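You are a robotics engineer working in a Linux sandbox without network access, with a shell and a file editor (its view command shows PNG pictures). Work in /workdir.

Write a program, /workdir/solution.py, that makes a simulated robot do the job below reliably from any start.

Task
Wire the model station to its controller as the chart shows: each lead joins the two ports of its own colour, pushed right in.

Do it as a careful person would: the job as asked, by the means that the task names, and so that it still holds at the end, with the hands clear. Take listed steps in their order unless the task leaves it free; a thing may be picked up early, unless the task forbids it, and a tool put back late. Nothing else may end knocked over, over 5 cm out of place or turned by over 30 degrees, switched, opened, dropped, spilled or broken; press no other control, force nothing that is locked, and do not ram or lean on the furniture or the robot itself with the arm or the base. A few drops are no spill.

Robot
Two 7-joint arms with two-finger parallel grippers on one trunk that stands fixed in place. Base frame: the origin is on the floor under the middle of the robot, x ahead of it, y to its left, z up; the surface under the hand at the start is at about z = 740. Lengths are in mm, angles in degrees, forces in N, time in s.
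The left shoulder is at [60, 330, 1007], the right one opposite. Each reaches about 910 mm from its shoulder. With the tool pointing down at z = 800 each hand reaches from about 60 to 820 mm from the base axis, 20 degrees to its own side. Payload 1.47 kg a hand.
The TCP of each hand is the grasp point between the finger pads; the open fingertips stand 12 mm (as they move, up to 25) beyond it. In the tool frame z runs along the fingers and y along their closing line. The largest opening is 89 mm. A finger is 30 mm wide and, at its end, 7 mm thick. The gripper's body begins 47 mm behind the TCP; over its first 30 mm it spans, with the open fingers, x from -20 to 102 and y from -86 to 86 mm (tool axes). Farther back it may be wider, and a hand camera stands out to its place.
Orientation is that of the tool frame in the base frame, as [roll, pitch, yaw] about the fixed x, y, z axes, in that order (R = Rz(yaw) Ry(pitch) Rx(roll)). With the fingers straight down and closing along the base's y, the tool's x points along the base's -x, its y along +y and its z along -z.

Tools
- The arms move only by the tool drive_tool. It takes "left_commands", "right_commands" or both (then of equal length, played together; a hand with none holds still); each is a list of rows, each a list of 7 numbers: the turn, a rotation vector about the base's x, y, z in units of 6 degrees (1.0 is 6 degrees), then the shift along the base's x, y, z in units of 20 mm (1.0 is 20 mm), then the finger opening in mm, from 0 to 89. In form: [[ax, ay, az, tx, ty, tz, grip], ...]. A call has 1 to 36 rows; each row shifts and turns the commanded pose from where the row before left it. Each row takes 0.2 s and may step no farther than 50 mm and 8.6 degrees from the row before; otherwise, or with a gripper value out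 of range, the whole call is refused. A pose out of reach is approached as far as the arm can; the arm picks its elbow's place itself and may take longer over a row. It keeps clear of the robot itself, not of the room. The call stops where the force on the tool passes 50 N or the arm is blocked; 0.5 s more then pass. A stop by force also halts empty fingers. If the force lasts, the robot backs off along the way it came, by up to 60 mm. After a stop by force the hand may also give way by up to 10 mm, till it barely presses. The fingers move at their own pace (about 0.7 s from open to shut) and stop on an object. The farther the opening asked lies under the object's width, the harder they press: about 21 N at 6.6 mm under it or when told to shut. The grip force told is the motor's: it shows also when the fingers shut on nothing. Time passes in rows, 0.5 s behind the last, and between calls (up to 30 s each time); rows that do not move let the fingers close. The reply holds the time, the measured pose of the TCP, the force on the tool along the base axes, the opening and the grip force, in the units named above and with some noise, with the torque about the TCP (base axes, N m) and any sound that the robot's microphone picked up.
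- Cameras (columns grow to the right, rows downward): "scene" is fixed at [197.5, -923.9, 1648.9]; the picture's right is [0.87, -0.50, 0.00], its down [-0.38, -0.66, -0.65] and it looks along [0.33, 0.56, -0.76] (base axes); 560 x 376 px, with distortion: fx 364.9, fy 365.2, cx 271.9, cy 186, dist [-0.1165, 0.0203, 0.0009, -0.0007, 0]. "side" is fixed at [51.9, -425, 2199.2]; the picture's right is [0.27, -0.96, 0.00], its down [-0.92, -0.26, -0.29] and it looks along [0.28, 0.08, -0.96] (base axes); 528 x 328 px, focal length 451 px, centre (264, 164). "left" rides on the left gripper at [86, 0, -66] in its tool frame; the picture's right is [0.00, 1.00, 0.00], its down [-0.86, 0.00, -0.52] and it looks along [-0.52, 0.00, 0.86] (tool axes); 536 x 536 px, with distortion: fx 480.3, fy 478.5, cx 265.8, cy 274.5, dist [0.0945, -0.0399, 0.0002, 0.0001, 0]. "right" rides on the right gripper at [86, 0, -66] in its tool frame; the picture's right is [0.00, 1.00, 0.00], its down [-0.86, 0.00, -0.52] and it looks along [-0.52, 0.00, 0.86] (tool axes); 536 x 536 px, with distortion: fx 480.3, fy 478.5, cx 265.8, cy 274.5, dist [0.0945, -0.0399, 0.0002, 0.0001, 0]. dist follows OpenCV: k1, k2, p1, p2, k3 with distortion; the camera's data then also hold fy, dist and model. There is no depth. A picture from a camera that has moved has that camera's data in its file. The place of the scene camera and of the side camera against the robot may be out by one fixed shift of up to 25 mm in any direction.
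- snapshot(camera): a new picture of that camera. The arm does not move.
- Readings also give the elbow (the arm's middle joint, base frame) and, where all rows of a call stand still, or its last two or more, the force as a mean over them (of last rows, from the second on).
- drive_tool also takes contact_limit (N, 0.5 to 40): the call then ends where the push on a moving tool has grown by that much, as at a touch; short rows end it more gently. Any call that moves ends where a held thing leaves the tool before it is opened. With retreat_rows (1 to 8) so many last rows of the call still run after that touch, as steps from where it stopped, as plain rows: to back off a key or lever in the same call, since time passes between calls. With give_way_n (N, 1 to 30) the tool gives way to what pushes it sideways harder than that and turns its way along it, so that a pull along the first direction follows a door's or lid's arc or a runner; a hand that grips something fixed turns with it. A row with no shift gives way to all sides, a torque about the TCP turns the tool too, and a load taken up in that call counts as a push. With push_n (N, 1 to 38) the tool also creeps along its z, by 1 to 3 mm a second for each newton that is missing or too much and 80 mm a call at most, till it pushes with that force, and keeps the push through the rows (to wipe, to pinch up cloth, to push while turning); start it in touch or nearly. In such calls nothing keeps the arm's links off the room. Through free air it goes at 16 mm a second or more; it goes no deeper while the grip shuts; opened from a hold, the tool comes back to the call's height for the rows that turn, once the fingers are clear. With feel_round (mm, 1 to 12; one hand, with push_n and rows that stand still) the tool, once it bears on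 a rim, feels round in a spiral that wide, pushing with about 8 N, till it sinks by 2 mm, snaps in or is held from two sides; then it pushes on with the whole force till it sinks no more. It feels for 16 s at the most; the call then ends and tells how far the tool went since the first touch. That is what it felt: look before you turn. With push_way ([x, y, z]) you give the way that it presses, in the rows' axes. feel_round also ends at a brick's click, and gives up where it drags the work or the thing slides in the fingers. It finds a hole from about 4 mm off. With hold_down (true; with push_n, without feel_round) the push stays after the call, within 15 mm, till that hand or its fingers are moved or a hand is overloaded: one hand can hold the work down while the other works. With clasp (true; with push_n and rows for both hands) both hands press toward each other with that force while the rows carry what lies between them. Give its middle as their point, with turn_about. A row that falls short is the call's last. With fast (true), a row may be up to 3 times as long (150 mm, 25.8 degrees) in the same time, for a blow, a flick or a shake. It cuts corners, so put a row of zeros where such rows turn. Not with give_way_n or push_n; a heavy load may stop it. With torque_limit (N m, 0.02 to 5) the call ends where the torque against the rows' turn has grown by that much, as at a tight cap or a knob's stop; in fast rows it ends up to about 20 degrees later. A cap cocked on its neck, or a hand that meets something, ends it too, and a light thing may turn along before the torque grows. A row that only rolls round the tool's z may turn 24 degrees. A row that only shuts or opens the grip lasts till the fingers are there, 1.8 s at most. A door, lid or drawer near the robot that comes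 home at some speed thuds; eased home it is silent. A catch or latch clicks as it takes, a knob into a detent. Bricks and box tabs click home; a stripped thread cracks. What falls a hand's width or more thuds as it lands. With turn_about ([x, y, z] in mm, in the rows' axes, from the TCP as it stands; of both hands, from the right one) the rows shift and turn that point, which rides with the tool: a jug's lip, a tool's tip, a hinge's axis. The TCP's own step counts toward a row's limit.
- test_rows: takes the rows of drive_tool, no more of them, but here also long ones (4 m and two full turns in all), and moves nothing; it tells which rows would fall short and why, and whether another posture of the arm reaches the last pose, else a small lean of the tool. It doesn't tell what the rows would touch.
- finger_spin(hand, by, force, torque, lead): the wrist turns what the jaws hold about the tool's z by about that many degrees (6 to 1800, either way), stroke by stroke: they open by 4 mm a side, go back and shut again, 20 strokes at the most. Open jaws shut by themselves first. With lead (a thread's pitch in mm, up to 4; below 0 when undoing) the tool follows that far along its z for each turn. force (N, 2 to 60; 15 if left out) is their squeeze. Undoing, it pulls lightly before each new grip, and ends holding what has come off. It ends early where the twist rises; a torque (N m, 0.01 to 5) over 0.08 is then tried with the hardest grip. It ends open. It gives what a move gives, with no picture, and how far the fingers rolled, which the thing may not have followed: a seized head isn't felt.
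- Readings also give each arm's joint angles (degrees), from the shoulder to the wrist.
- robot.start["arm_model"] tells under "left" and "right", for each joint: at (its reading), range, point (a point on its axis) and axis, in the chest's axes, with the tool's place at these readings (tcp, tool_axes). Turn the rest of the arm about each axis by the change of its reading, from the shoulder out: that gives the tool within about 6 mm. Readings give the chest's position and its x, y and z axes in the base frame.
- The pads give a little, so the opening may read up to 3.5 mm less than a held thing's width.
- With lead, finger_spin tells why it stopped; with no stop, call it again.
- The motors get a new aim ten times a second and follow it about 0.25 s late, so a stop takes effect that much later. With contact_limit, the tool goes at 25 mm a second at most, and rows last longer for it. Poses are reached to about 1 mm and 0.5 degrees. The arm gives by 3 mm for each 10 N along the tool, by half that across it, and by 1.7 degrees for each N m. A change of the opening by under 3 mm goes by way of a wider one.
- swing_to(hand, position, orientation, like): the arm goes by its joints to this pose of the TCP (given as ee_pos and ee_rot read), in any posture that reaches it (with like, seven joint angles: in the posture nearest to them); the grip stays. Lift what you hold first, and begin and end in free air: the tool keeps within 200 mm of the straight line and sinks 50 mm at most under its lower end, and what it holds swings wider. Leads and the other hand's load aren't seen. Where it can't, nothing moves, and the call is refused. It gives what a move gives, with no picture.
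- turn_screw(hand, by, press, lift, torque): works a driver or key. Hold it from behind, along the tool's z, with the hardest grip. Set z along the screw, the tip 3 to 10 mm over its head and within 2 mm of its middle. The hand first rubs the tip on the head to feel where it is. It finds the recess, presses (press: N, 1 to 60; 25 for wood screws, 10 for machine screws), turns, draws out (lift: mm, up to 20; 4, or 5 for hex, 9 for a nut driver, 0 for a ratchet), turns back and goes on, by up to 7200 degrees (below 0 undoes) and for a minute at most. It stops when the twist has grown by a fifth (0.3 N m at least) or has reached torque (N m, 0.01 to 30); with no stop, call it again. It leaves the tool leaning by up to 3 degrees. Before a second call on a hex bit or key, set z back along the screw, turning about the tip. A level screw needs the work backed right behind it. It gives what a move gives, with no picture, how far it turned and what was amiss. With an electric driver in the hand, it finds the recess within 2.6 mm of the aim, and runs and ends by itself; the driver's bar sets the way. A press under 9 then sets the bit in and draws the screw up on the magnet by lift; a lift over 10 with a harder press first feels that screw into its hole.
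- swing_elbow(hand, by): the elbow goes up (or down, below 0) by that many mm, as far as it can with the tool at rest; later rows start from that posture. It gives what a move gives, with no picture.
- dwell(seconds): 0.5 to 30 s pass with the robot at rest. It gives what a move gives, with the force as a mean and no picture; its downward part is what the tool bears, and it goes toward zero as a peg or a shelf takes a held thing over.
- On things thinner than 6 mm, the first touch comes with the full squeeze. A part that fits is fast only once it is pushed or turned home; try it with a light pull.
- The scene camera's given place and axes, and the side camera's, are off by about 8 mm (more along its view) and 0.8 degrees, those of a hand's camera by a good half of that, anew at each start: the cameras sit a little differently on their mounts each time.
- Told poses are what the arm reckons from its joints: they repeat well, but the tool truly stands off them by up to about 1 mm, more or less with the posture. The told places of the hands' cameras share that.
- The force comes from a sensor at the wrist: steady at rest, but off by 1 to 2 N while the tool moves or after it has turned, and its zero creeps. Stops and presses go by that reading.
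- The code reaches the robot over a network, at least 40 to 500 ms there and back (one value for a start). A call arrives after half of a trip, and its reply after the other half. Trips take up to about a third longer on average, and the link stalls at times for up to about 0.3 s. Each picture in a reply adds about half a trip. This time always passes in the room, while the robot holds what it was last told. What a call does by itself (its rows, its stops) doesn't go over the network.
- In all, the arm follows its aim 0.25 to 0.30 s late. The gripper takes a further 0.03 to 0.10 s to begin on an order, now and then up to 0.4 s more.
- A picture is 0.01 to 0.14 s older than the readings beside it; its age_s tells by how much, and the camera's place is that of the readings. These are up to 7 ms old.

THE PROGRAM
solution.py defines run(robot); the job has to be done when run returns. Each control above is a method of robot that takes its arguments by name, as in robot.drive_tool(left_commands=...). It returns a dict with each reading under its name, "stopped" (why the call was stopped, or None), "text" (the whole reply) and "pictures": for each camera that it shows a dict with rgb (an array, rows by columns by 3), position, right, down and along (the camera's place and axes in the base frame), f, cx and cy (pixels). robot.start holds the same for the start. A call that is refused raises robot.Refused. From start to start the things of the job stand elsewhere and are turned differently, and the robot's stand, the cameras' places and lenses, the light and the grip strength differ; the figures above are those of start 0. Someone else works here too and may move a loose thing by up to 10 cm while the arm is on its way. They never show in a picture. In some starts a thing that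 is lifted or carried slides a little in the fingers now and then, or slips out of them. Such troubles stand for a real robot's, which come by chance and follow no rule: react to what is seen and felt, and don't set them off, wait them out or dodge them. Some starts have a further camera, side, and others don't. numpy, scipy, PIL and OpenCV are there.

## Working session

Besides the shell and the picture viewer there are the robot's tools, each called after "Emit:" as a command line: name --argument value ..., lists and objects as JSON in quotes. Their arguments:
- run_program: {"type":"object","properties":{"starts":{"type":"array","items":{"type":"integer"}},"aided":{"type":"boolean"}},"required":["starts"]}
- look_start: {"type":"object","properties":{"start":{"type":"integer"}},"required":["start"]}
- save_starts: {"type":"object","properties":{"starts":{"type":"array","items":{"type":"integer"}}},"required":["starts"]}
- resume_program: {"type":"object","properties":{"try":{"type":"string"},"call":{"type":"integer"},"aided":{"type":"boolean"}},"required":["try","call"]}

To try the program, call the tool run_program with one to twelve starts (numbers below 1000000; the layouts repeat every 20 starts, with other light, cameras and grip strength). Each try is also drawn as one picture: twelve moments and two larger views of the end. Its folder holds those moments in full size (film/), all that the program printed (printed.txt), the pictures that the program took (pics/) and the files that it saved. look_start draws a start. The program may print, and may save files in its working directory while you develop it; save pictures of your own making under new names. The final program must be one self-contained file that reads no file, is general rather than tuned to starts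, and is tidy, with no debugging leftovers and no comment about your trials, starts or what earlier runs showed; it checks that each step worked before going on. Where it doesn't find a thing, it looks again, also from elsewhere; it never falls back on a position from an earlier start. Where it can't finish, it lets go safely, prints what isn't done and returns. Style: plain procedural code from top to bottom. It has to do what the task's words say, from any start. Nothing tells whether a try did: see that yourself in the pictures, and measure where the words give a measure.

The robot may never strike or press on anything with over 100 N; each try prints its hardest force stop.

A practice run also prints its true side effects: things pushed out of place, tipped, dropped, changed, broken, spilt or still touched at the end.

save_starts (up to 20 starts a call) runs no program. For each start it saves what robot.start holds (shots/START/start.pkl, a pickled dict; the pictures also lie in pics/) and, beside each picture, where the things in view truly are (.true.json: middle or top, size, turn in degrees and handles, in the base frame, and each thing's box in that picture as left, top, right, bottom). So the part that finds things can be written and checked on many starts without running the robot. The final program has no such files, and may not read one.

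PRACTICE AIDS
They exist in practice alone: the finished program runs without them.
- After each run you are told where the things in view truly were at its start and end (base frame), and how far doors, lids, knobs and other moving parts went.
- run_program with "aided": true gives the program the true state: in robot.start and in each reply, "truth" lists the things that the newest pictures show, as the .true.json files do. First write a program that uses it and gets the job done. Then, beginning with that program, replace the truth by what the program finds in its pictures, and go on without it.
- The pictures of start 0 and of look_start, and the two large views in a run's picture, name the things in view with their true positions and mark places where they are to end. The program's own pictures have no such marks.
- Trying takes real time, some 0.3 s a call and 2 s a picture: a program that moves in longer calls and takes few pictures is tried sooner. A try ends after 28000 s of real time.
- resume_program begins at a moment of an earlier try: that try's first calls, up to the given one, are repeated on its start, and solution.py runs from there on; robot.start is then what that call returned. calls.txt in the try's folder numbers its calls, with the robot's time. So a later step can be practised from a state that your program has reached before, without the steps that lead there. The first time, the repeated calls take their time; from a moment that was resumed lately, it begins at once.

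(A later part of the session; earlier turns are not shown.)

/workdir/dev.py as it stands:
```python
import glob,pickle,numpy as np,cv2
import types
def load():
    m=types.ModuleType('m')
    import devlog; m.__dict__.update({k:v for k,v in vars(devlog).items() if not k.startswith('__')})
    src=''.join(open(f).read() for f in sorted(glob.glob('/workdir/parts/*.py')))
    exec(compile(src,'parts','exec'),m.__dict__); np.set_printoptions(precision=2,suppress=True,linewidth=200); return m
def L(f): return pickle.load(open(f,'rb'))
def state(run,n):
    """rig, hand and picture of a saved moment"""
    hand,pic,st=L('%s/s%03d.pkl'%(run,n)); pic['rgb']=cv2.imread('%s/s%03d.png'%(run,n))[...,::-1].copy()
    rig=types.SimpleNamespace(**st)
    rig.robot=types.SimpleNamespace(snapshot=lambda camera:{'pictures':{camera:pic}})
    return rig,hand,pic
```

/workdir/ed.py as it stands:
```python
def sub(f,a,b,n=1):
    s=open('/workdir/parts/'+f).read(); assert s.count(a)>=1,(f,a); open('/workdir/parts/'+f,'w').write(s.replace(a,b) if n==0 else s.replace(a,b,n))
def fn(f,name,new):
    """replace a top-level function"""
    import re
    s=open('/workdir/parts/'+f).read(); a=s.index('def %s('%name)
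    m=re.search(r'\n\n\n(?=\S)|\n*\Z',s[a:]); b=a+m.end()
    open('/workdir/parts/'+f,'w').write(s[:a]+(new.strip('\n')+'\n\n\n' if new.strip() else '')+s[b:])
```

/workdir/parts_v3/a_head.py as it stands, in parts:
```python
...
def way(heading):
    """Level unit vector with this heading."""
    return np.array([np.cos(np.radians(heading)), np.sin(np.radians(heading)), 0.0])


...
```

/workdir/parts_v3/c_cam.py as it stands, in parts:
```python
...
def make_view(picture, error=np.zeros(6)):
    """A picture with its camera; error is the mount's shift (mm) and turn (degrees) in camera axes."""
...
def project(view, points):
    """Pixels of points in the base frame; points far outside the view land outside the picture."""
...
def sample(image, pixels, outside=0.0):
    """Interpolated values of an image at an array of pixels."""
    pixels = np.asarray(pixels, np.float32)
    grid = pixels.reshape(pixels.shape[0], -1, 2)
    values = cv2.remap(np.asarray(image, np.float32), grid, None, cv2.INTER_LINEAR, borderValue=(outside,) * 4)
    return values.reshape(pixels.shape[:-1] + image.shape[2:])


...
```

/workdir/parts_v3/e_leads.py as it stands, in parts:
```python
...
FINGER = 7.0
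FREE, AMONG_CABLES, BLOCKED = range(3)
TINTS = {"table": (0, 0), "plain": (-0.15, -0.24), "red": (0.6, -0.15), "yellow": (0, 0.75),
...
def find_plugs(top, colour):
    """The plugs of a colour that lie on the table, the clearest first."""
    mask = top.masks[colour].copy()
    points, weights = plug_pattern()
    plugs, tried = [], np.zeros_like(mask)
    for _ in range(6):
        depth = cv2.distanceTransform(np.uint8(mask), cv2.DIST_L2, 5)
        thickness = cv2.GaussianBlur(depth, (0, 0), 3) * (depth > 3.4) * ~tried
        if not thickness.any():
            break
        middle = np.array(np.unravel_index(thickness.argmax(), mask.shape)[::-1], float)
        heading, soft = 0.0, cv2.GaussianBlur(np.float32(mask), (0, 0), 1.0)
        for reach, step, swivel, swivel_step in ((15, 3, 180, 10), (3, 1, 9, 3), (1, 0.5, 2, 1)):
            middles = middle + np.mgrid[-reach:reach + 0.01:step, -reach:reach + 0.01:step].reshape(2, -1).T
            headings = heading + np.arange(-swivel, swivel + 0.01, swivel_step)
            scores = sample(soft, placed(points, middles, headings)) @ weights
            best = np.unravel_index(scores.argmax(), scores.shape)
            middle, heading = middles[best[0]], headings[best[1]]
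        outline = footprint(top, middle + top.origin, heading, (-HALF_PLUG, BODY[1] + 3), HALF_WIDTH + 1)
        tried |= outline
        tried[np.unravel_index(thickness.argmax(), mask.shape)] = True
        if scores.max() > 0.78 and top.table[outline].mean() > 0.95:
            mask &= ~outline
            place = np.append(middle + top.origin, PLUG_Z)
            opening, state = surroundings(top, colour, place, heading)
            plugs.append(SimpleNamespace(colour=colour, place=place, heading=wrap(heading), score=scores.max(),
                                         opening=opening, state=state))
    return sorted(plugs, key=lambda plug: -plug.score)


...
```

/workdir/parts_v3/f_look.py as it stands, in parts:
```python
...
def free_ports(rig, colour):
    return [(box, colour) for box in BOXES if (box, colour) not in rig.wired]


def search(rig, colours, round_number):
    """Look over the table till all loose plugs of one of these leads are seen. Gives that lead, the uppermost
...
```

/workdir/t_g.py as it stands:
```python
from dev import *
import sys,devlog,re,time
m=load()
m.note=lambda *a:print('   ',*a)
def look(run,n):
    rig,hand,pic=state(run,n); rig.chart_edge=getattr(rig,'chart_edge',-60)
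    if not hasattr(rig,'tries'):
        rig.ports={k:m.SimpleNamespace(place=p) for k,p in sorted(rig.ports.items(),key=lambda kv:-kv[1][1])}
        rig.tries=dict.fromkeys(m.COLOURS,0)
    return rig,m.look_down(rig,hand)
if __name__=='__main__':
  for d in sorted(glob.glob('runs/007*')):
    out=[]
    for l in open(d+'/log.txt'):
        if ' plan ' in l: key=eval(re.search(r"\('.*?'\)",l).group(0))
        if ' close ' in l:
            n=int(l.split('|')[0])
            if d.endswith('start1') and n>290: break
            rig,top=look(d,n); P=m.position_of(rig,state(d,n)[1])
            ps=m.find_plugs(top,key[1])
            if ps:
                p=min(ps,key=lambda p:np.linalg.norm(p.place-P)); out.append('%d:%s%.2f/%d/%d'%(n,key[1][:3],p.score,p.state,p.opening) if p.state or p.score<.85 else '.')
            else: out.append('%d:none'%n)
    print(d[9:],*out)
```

View /workdir/v/m.png

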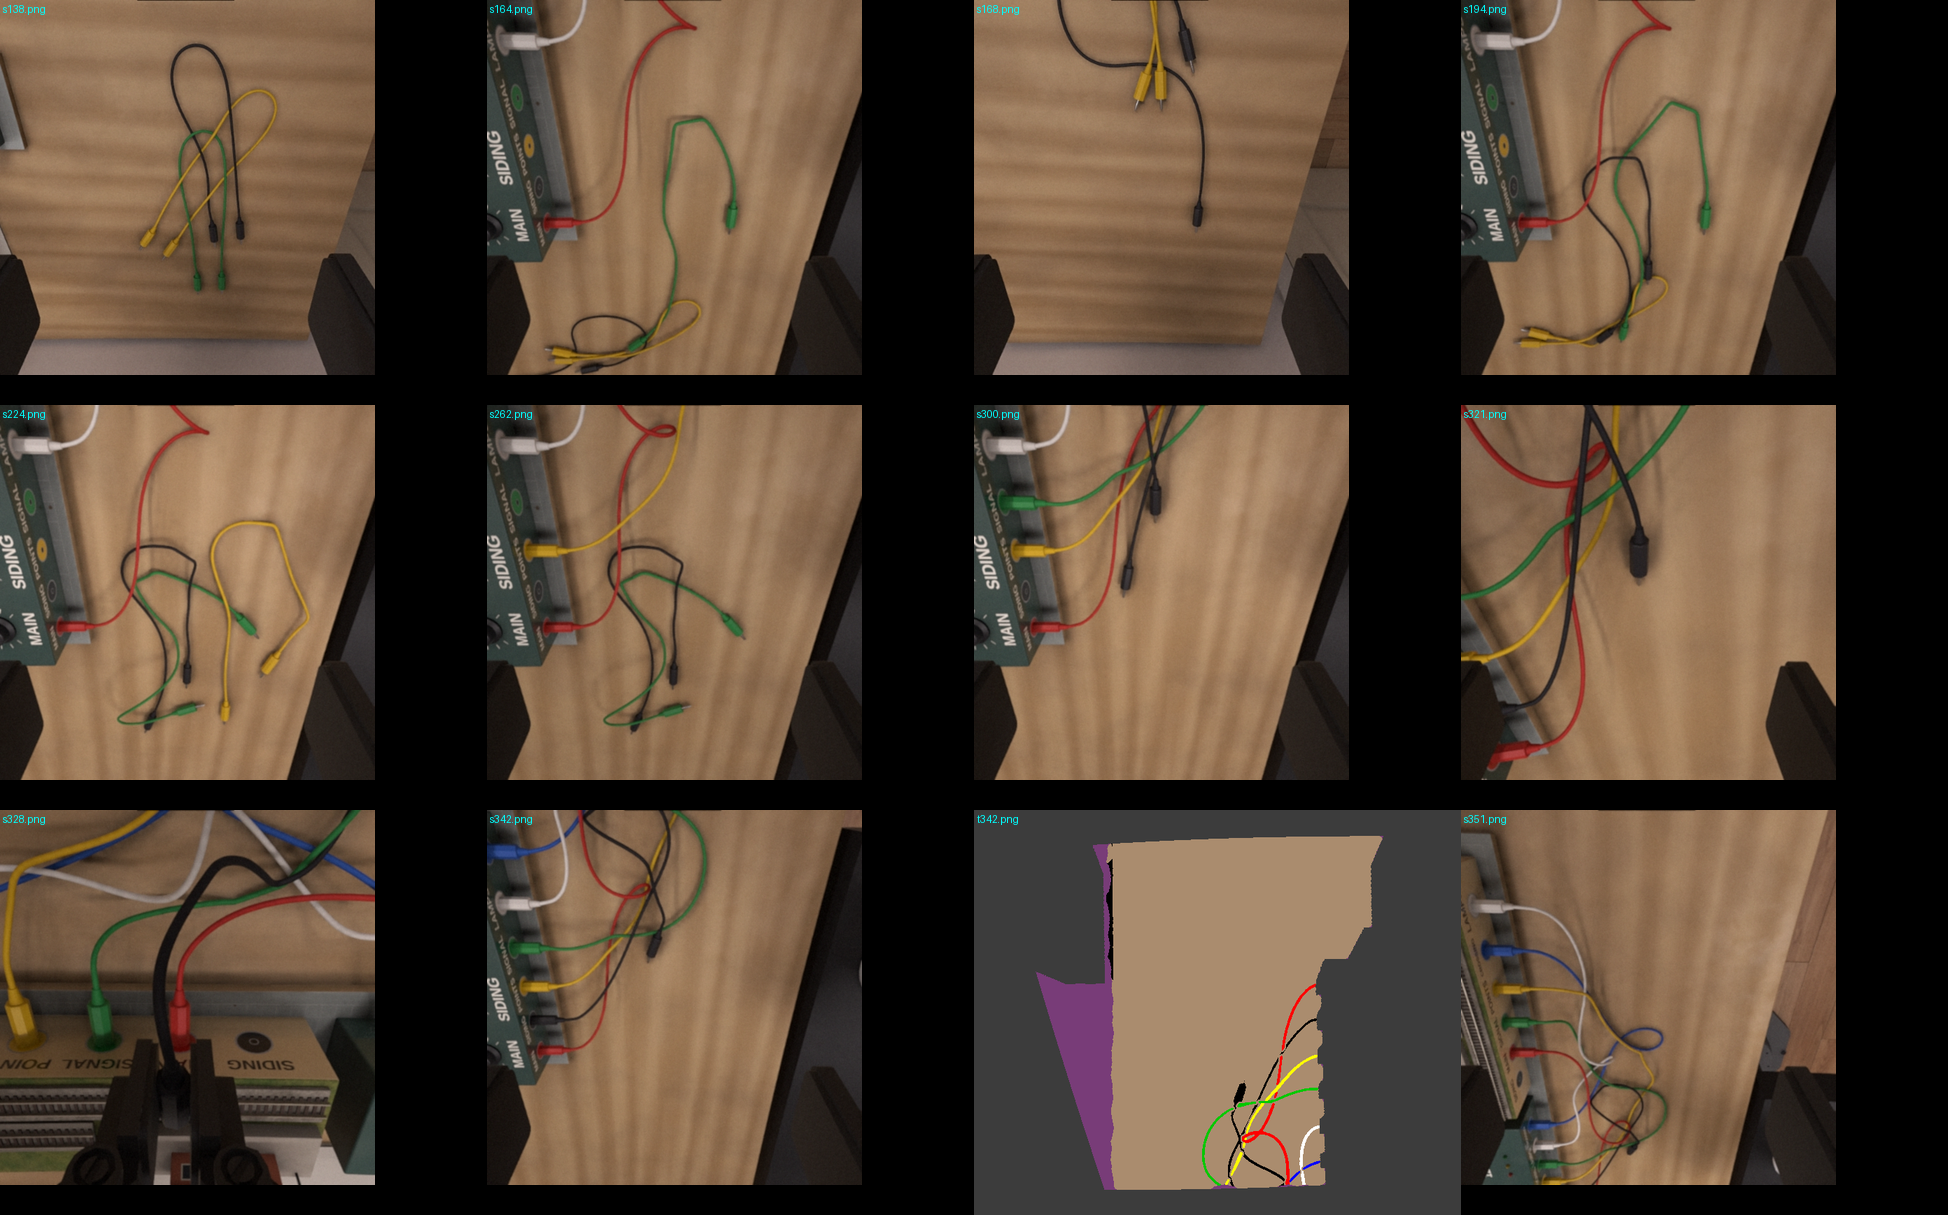

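```bash
cd /workdir && cat > t_i.py <<'EOF'
import re,glob,sys
for d in sorted(sum([glob.glob(p) for p in sys.argv[1:]],[])):
    out=[];last=None
    for l in open(d+'/log.txt'):
        if ' search ' in l:
            last=eval(re.sub(r'np\.\w+','',l[l.index('['):]))
        m=re.search(r'=== round (\w+)',l)
        if m:
            b={c:n for c,n,p in last}
            out.append('%s%s'%(m.group(1)[:3],b.get(m.group(1),'?'))+('('+','.join('%s%d'%(c[:3],n) for c,n in b.items() if c!=m.group(1))+')' if len(b)>1 else ''))
        if ' laid ' in l: out[-1]+='F'
        if ' shifted ' in l: out[-1]+='S'
    print(d[5:],' '.join(out[:13]))
EOF
python3 t_i.py 'runs/009*' 'runs/007*'; for s in 21 25 30 24 33 37; do echo $s; grep -E "feel|touch|cable|laid|shifted|REFUSED" runs/009_start$s/log.txt | grep -v -E "feel 16 short (-[0-9.]+|[01]\.[0-9]) .* True" | cut -c1-110 | grep -v -E ">>|touch|laid True" | tr '\n' ';'; echo; done
```

```text
007_start1 0?(red1,whi4,blu5) 1?(whi3,blu4) 2? 3?(bla2,yel1,gre2)F 4?(yel1,blu3) 5? 6?S 7? 8? 9?S 10? 11? 12?S
007_start10 0?(red2,whi2,blu2) 1?(whi2,blu2) 2? 3?(bla3,yel1,gre1)F 4? 5?(bla3,gre1)F 6? 7? 8? 9? 10? 11? 12?
007_start18 0?(red3,whi2,blu1) 1?(red1,whi2) 2? 3?(bla2,yel3,gre1)F 4? 5?(bla2,yel1)F 6? 7?F 8?
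007_start3 0?(red2,whi3,blu1) 1?(red2,whi4,blu1) 2?(red2,whi1) 3? 4?(bla1,yel3,gre1)F 5? 6?(yel3,gre1)F 7? 8?F 9?
007_start5 0?(red1,whi1,blu3) 1?(whi3,blu1) 2? 3?(bla2,yel1,gre3)F 4? 5?(bla1,gre1)F 6? 7? 8? 9? 10? 11? 12?
007_start6 0?(red1,whi3,blu2) 1?(whi5,blu1) 2? 3?(bla4,yel1,gre3)F 4? 5?(bla3,gre3)F 6? 7?F 8?
007_start8 0?(red2,whi3,blu1) 1?(red2,whi1) 2? 3?(bla3,yel5,gre3)F 4?S 5?(bla2,yel2)S 6? 7? 8? 9? 10? 11? 12?S
007_start9 0?(red1,whi2,blu1) 1?(whi3,blu1) 2? 3?(bla5,yel1,gre3)F 4? 5?(bla5,gre3)F 6? 7?F 8?
009_start21 red1(whi4,blu4) whi3(blu4) blu3 yel1(bla2,gre2)F yel1 gre1(bla2)F gre1 bla2F bla1
009_start24 red2(whi3,blu4) blu2(whi4) whi3 bla1(yel2,gre2)F bla2 yel2(gre2)F yel1 gre1F gre1
009_start25 red1(whi1,blu3) blu1(whi3) whi3 yel1(bla2,gre2)F yel1 bla1(gre2)F bla2 gre2F gre1
009_start27 red2(whi3,blu3) blu3(whi4) whi1 whi1 whi1 whi1 whi1 yel1(bla2,gre1)F yel1 gre1(bla2)F gre1 bla3F bla2
009_start28 blu1(red2,whi3) whi1(red2) red2 gre3(bla4,yel5)F bla3(yel2,gre2)F yel3(gre3)F yel1(bla7,gre4) gre2(bla7) bla1 bla? bla? bla? bla?
009_start30 red2(whi2,blu2) whi2(blu2) blu2 yel1(bla2,gre1)F yel1 gre1(bla2)F gre1 bla2F bla2
009_start33 red1(whi2,blu3) blu1(whi3) whi3 yel1(bla2,gre1)F yel1 gre1(bla3)F gre1 bla3F bla1
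009_start37 blu1(red2,whi2) blu2 blu1 blu1S blu1 red2(whi2) whi4 yel1(bla3,gre1)F yel1 gre1(bla2)F gre1 bla2F bla1
21
149|271 cable 2.2;216|416 cable 2.2;284|570 cable 2.2;300|613 REFUSED swing_to it found no way there; nothing moved {'position': array([ 250.,  560., 1080.]), 'like;
25
49|88 REFUSED swing_to it found no way there; nothing moved {'position': array([ 479., -415.,  880.]), 'like':;51|91 REFUSED swing_to it found no way there; nothing moved {'position': array([ 479., -415.,  880.]), 'like':;152|261 cable 2.8;219|392 cable 2.0;286|528 cable 2.8;
30
144|227 cable 2.3;210|349 cable 2.3;281|485 cable 2.3;
24
144|243 cable 2.2;211|370 cable 1.9;278|502 cable 1.9;
33
146|297 cable 2.6;213|445 cable 2.3;281|596 cable 0.0;290|612 cable 2.0;
37
61|100 cable 2.4;64|107 shifted True 2.4;177|308 cable 2.8;244|448 cable 2.0;312|586 cable 0.0;321|603 cable 2.4;
```

```bash
cd /workdir && python3 - <<'EOF'
import glob,re,cv2,numpy as np
ims=[]
for d in sorted(glob.glob('runs/009*')+glob.glob('runs/007*'),key=lambda d:int(d.split('start')[1])%20):
    ls=[l for l in open(d+'/log.txt') if ' search ' in l]
    for pick in (ls[0],next((l for l in ls if 'search left' in l and "'green'" in l),ls[0])):
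        n=int(pick.split('|')[0]); im=cv2.imread('%s/s%03d.png'%(d,n))
        im=im[60:500,90:450] if pick is ls[0] else im[30:470,60:480]
        im=cv2.resize(im,(230,250),interpolation=cv2.INTER_AREA); cv2.putText(im,d.split('start')[1],(3,15),0,0.5,(255,255,0),1); ims.append(im)
rows=[np.hstack(ims[i:i+8]) for i in range(0,32,8)]
cv2.imwrite('v/m.png',np.vstack(rows))
EOF
```

```text
(no output)
```

View /workdir/v/m.png

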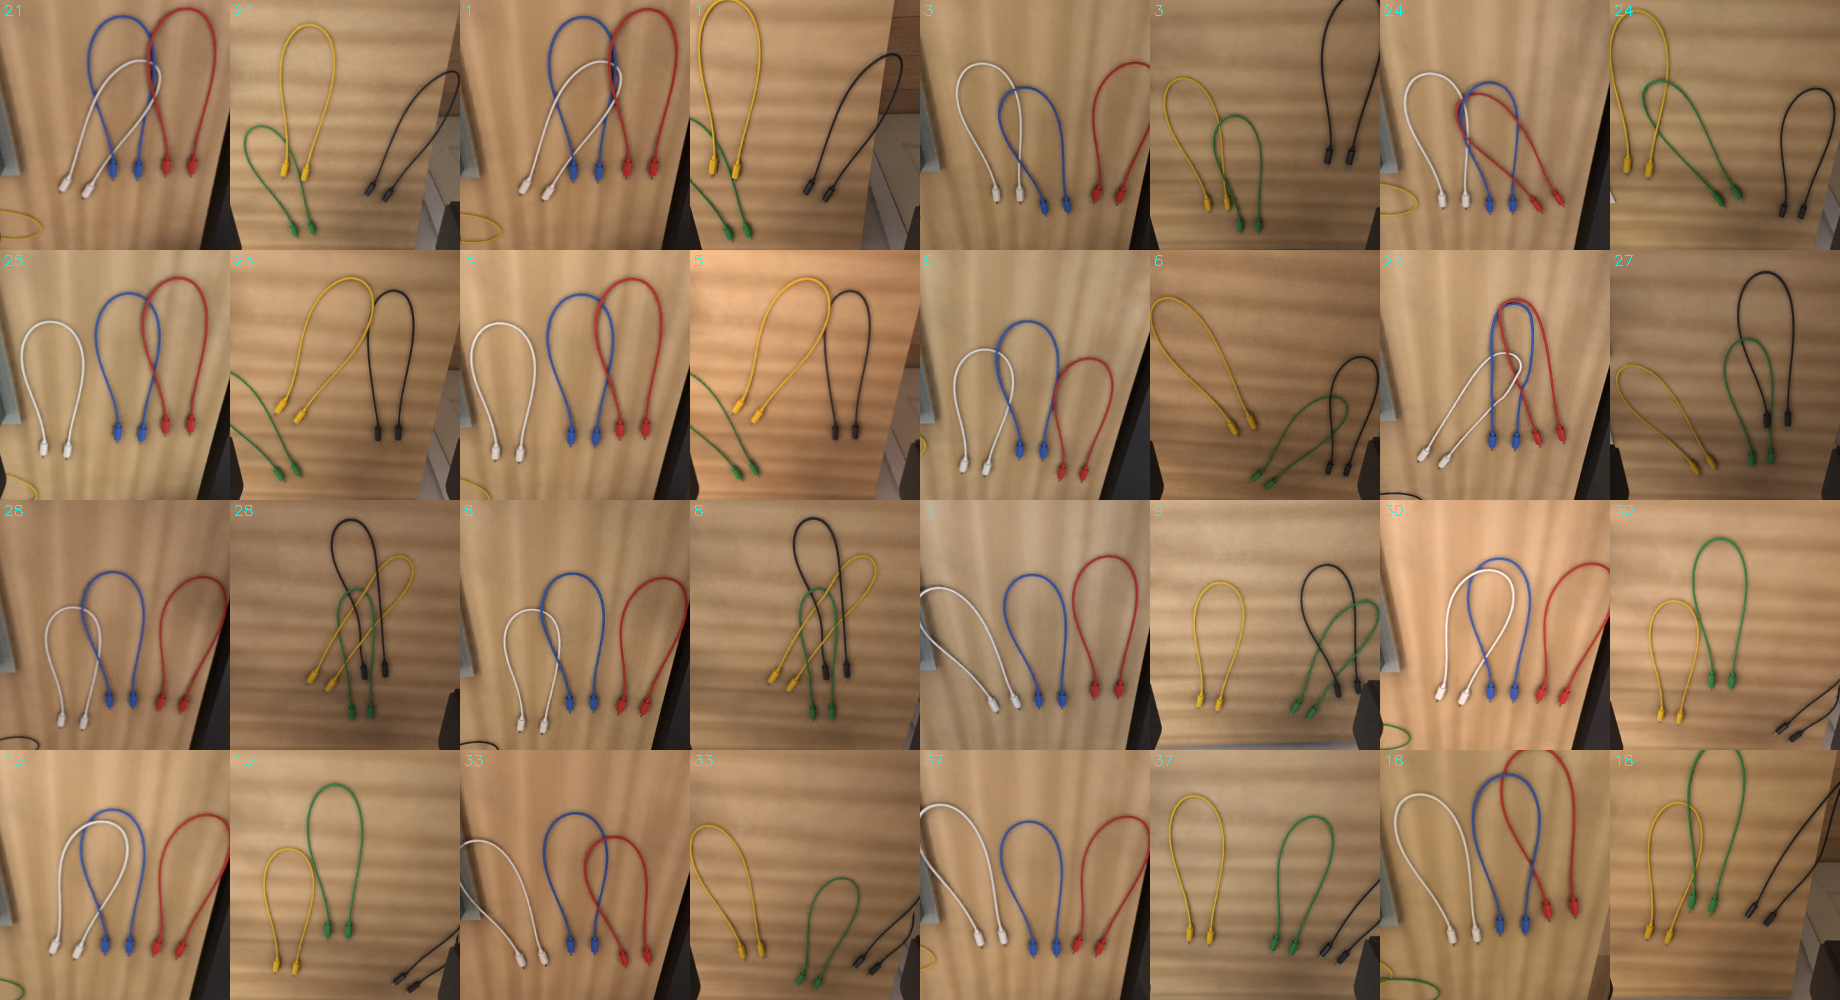

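```bash
cd /workdir
python3 - <<'EOF'
import ed
ed.sub('e_leads.py','scores.max() > 0.78','scores.max() > LEAST_SCORE')
ed.sub('e_leads.py','FREE, AMONG','LEAST_SCORE = 0.45\nFREE, AMONG')
EOF
cat > t_j.py <<'EOF'
from t_g import *
import sys,os,pickle
from multiprocessing import Pool
def job(a):
    d,n,kind=a
    rig,top=look(d,n); out=[]
    for c in m.COLOURS:
        k=len(m.free_ports(rig,c))
        for i,p in enumerate(m.find_plugs(top,c)):
            if p.score<0.85 or i>=k: out.append((d,n,kind,c,k,i,p.score,p.place,p.heading,p.state))
    return out
jobs=[]
for d in sorted(glob.glob('runs/009*')):
    for l in open(d+'/log.txt'):
        if ' search ' in l or ' close ' in l:
            n=int(l.split('|')[0])
            if n<400: jobs.append((d,n,l.split()[1]))
r=sum(Pool(os.cpu_count()).map(job,jobs),[]); pickle.dump(r,open('v/weak.pkl','wb'))
print(len(jobs),len(r),os.cpu_count())
r=sorted(r,key=lambda x:-x[6]); ims=[]; seen=[]
for d,n,kind,c,k,i,s,p,h,st in r:
    if s>0.8 or any(d==d2 and c==c2 and np.linalg.norm(p-p2)<8 for d2,c2,p2 in seen): continue
    seen.append((d,c,p))
    rig,hand,pic=state(d,n); v=m.make_view(pic,rig.errors[hand]); g=np.mgrid[-45:45:0.75,-55:45:0.75]
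    pts=p+g[1][...,None]*m.way(h)-g[0][...,None]*m.way(h+90); im=np.uint8(m.sample(pic['rgb'],m.project(v,pts)))[...,::-1].copy()
    cv2.putText(im,'%s %.2f %d/%d'%(c[:3],s,i,k),(2,11),0,0.4,(255,255,0),1); cv2.putText(im,'%s:%d'%(d.split('start')[1],n),(2,116),0,0.4,(255,255,0),1); ims.append(im)
print(len(ims)); ims=ims[:60]; ims+=[ims[0]*0]*(-len(ims)%10)
cv2.imwrite('v/m.png',np.vstack([np.hstack(ims[i:i+10]) for i in range(0,len(ims),10)]))
EOF
time OPENBLAS_NUM_THREADS=1 python3 t_j.py
```

```text
239 156 2
56
real	1m1.967s
user	1m43.287s
sys	0m14.144s
```

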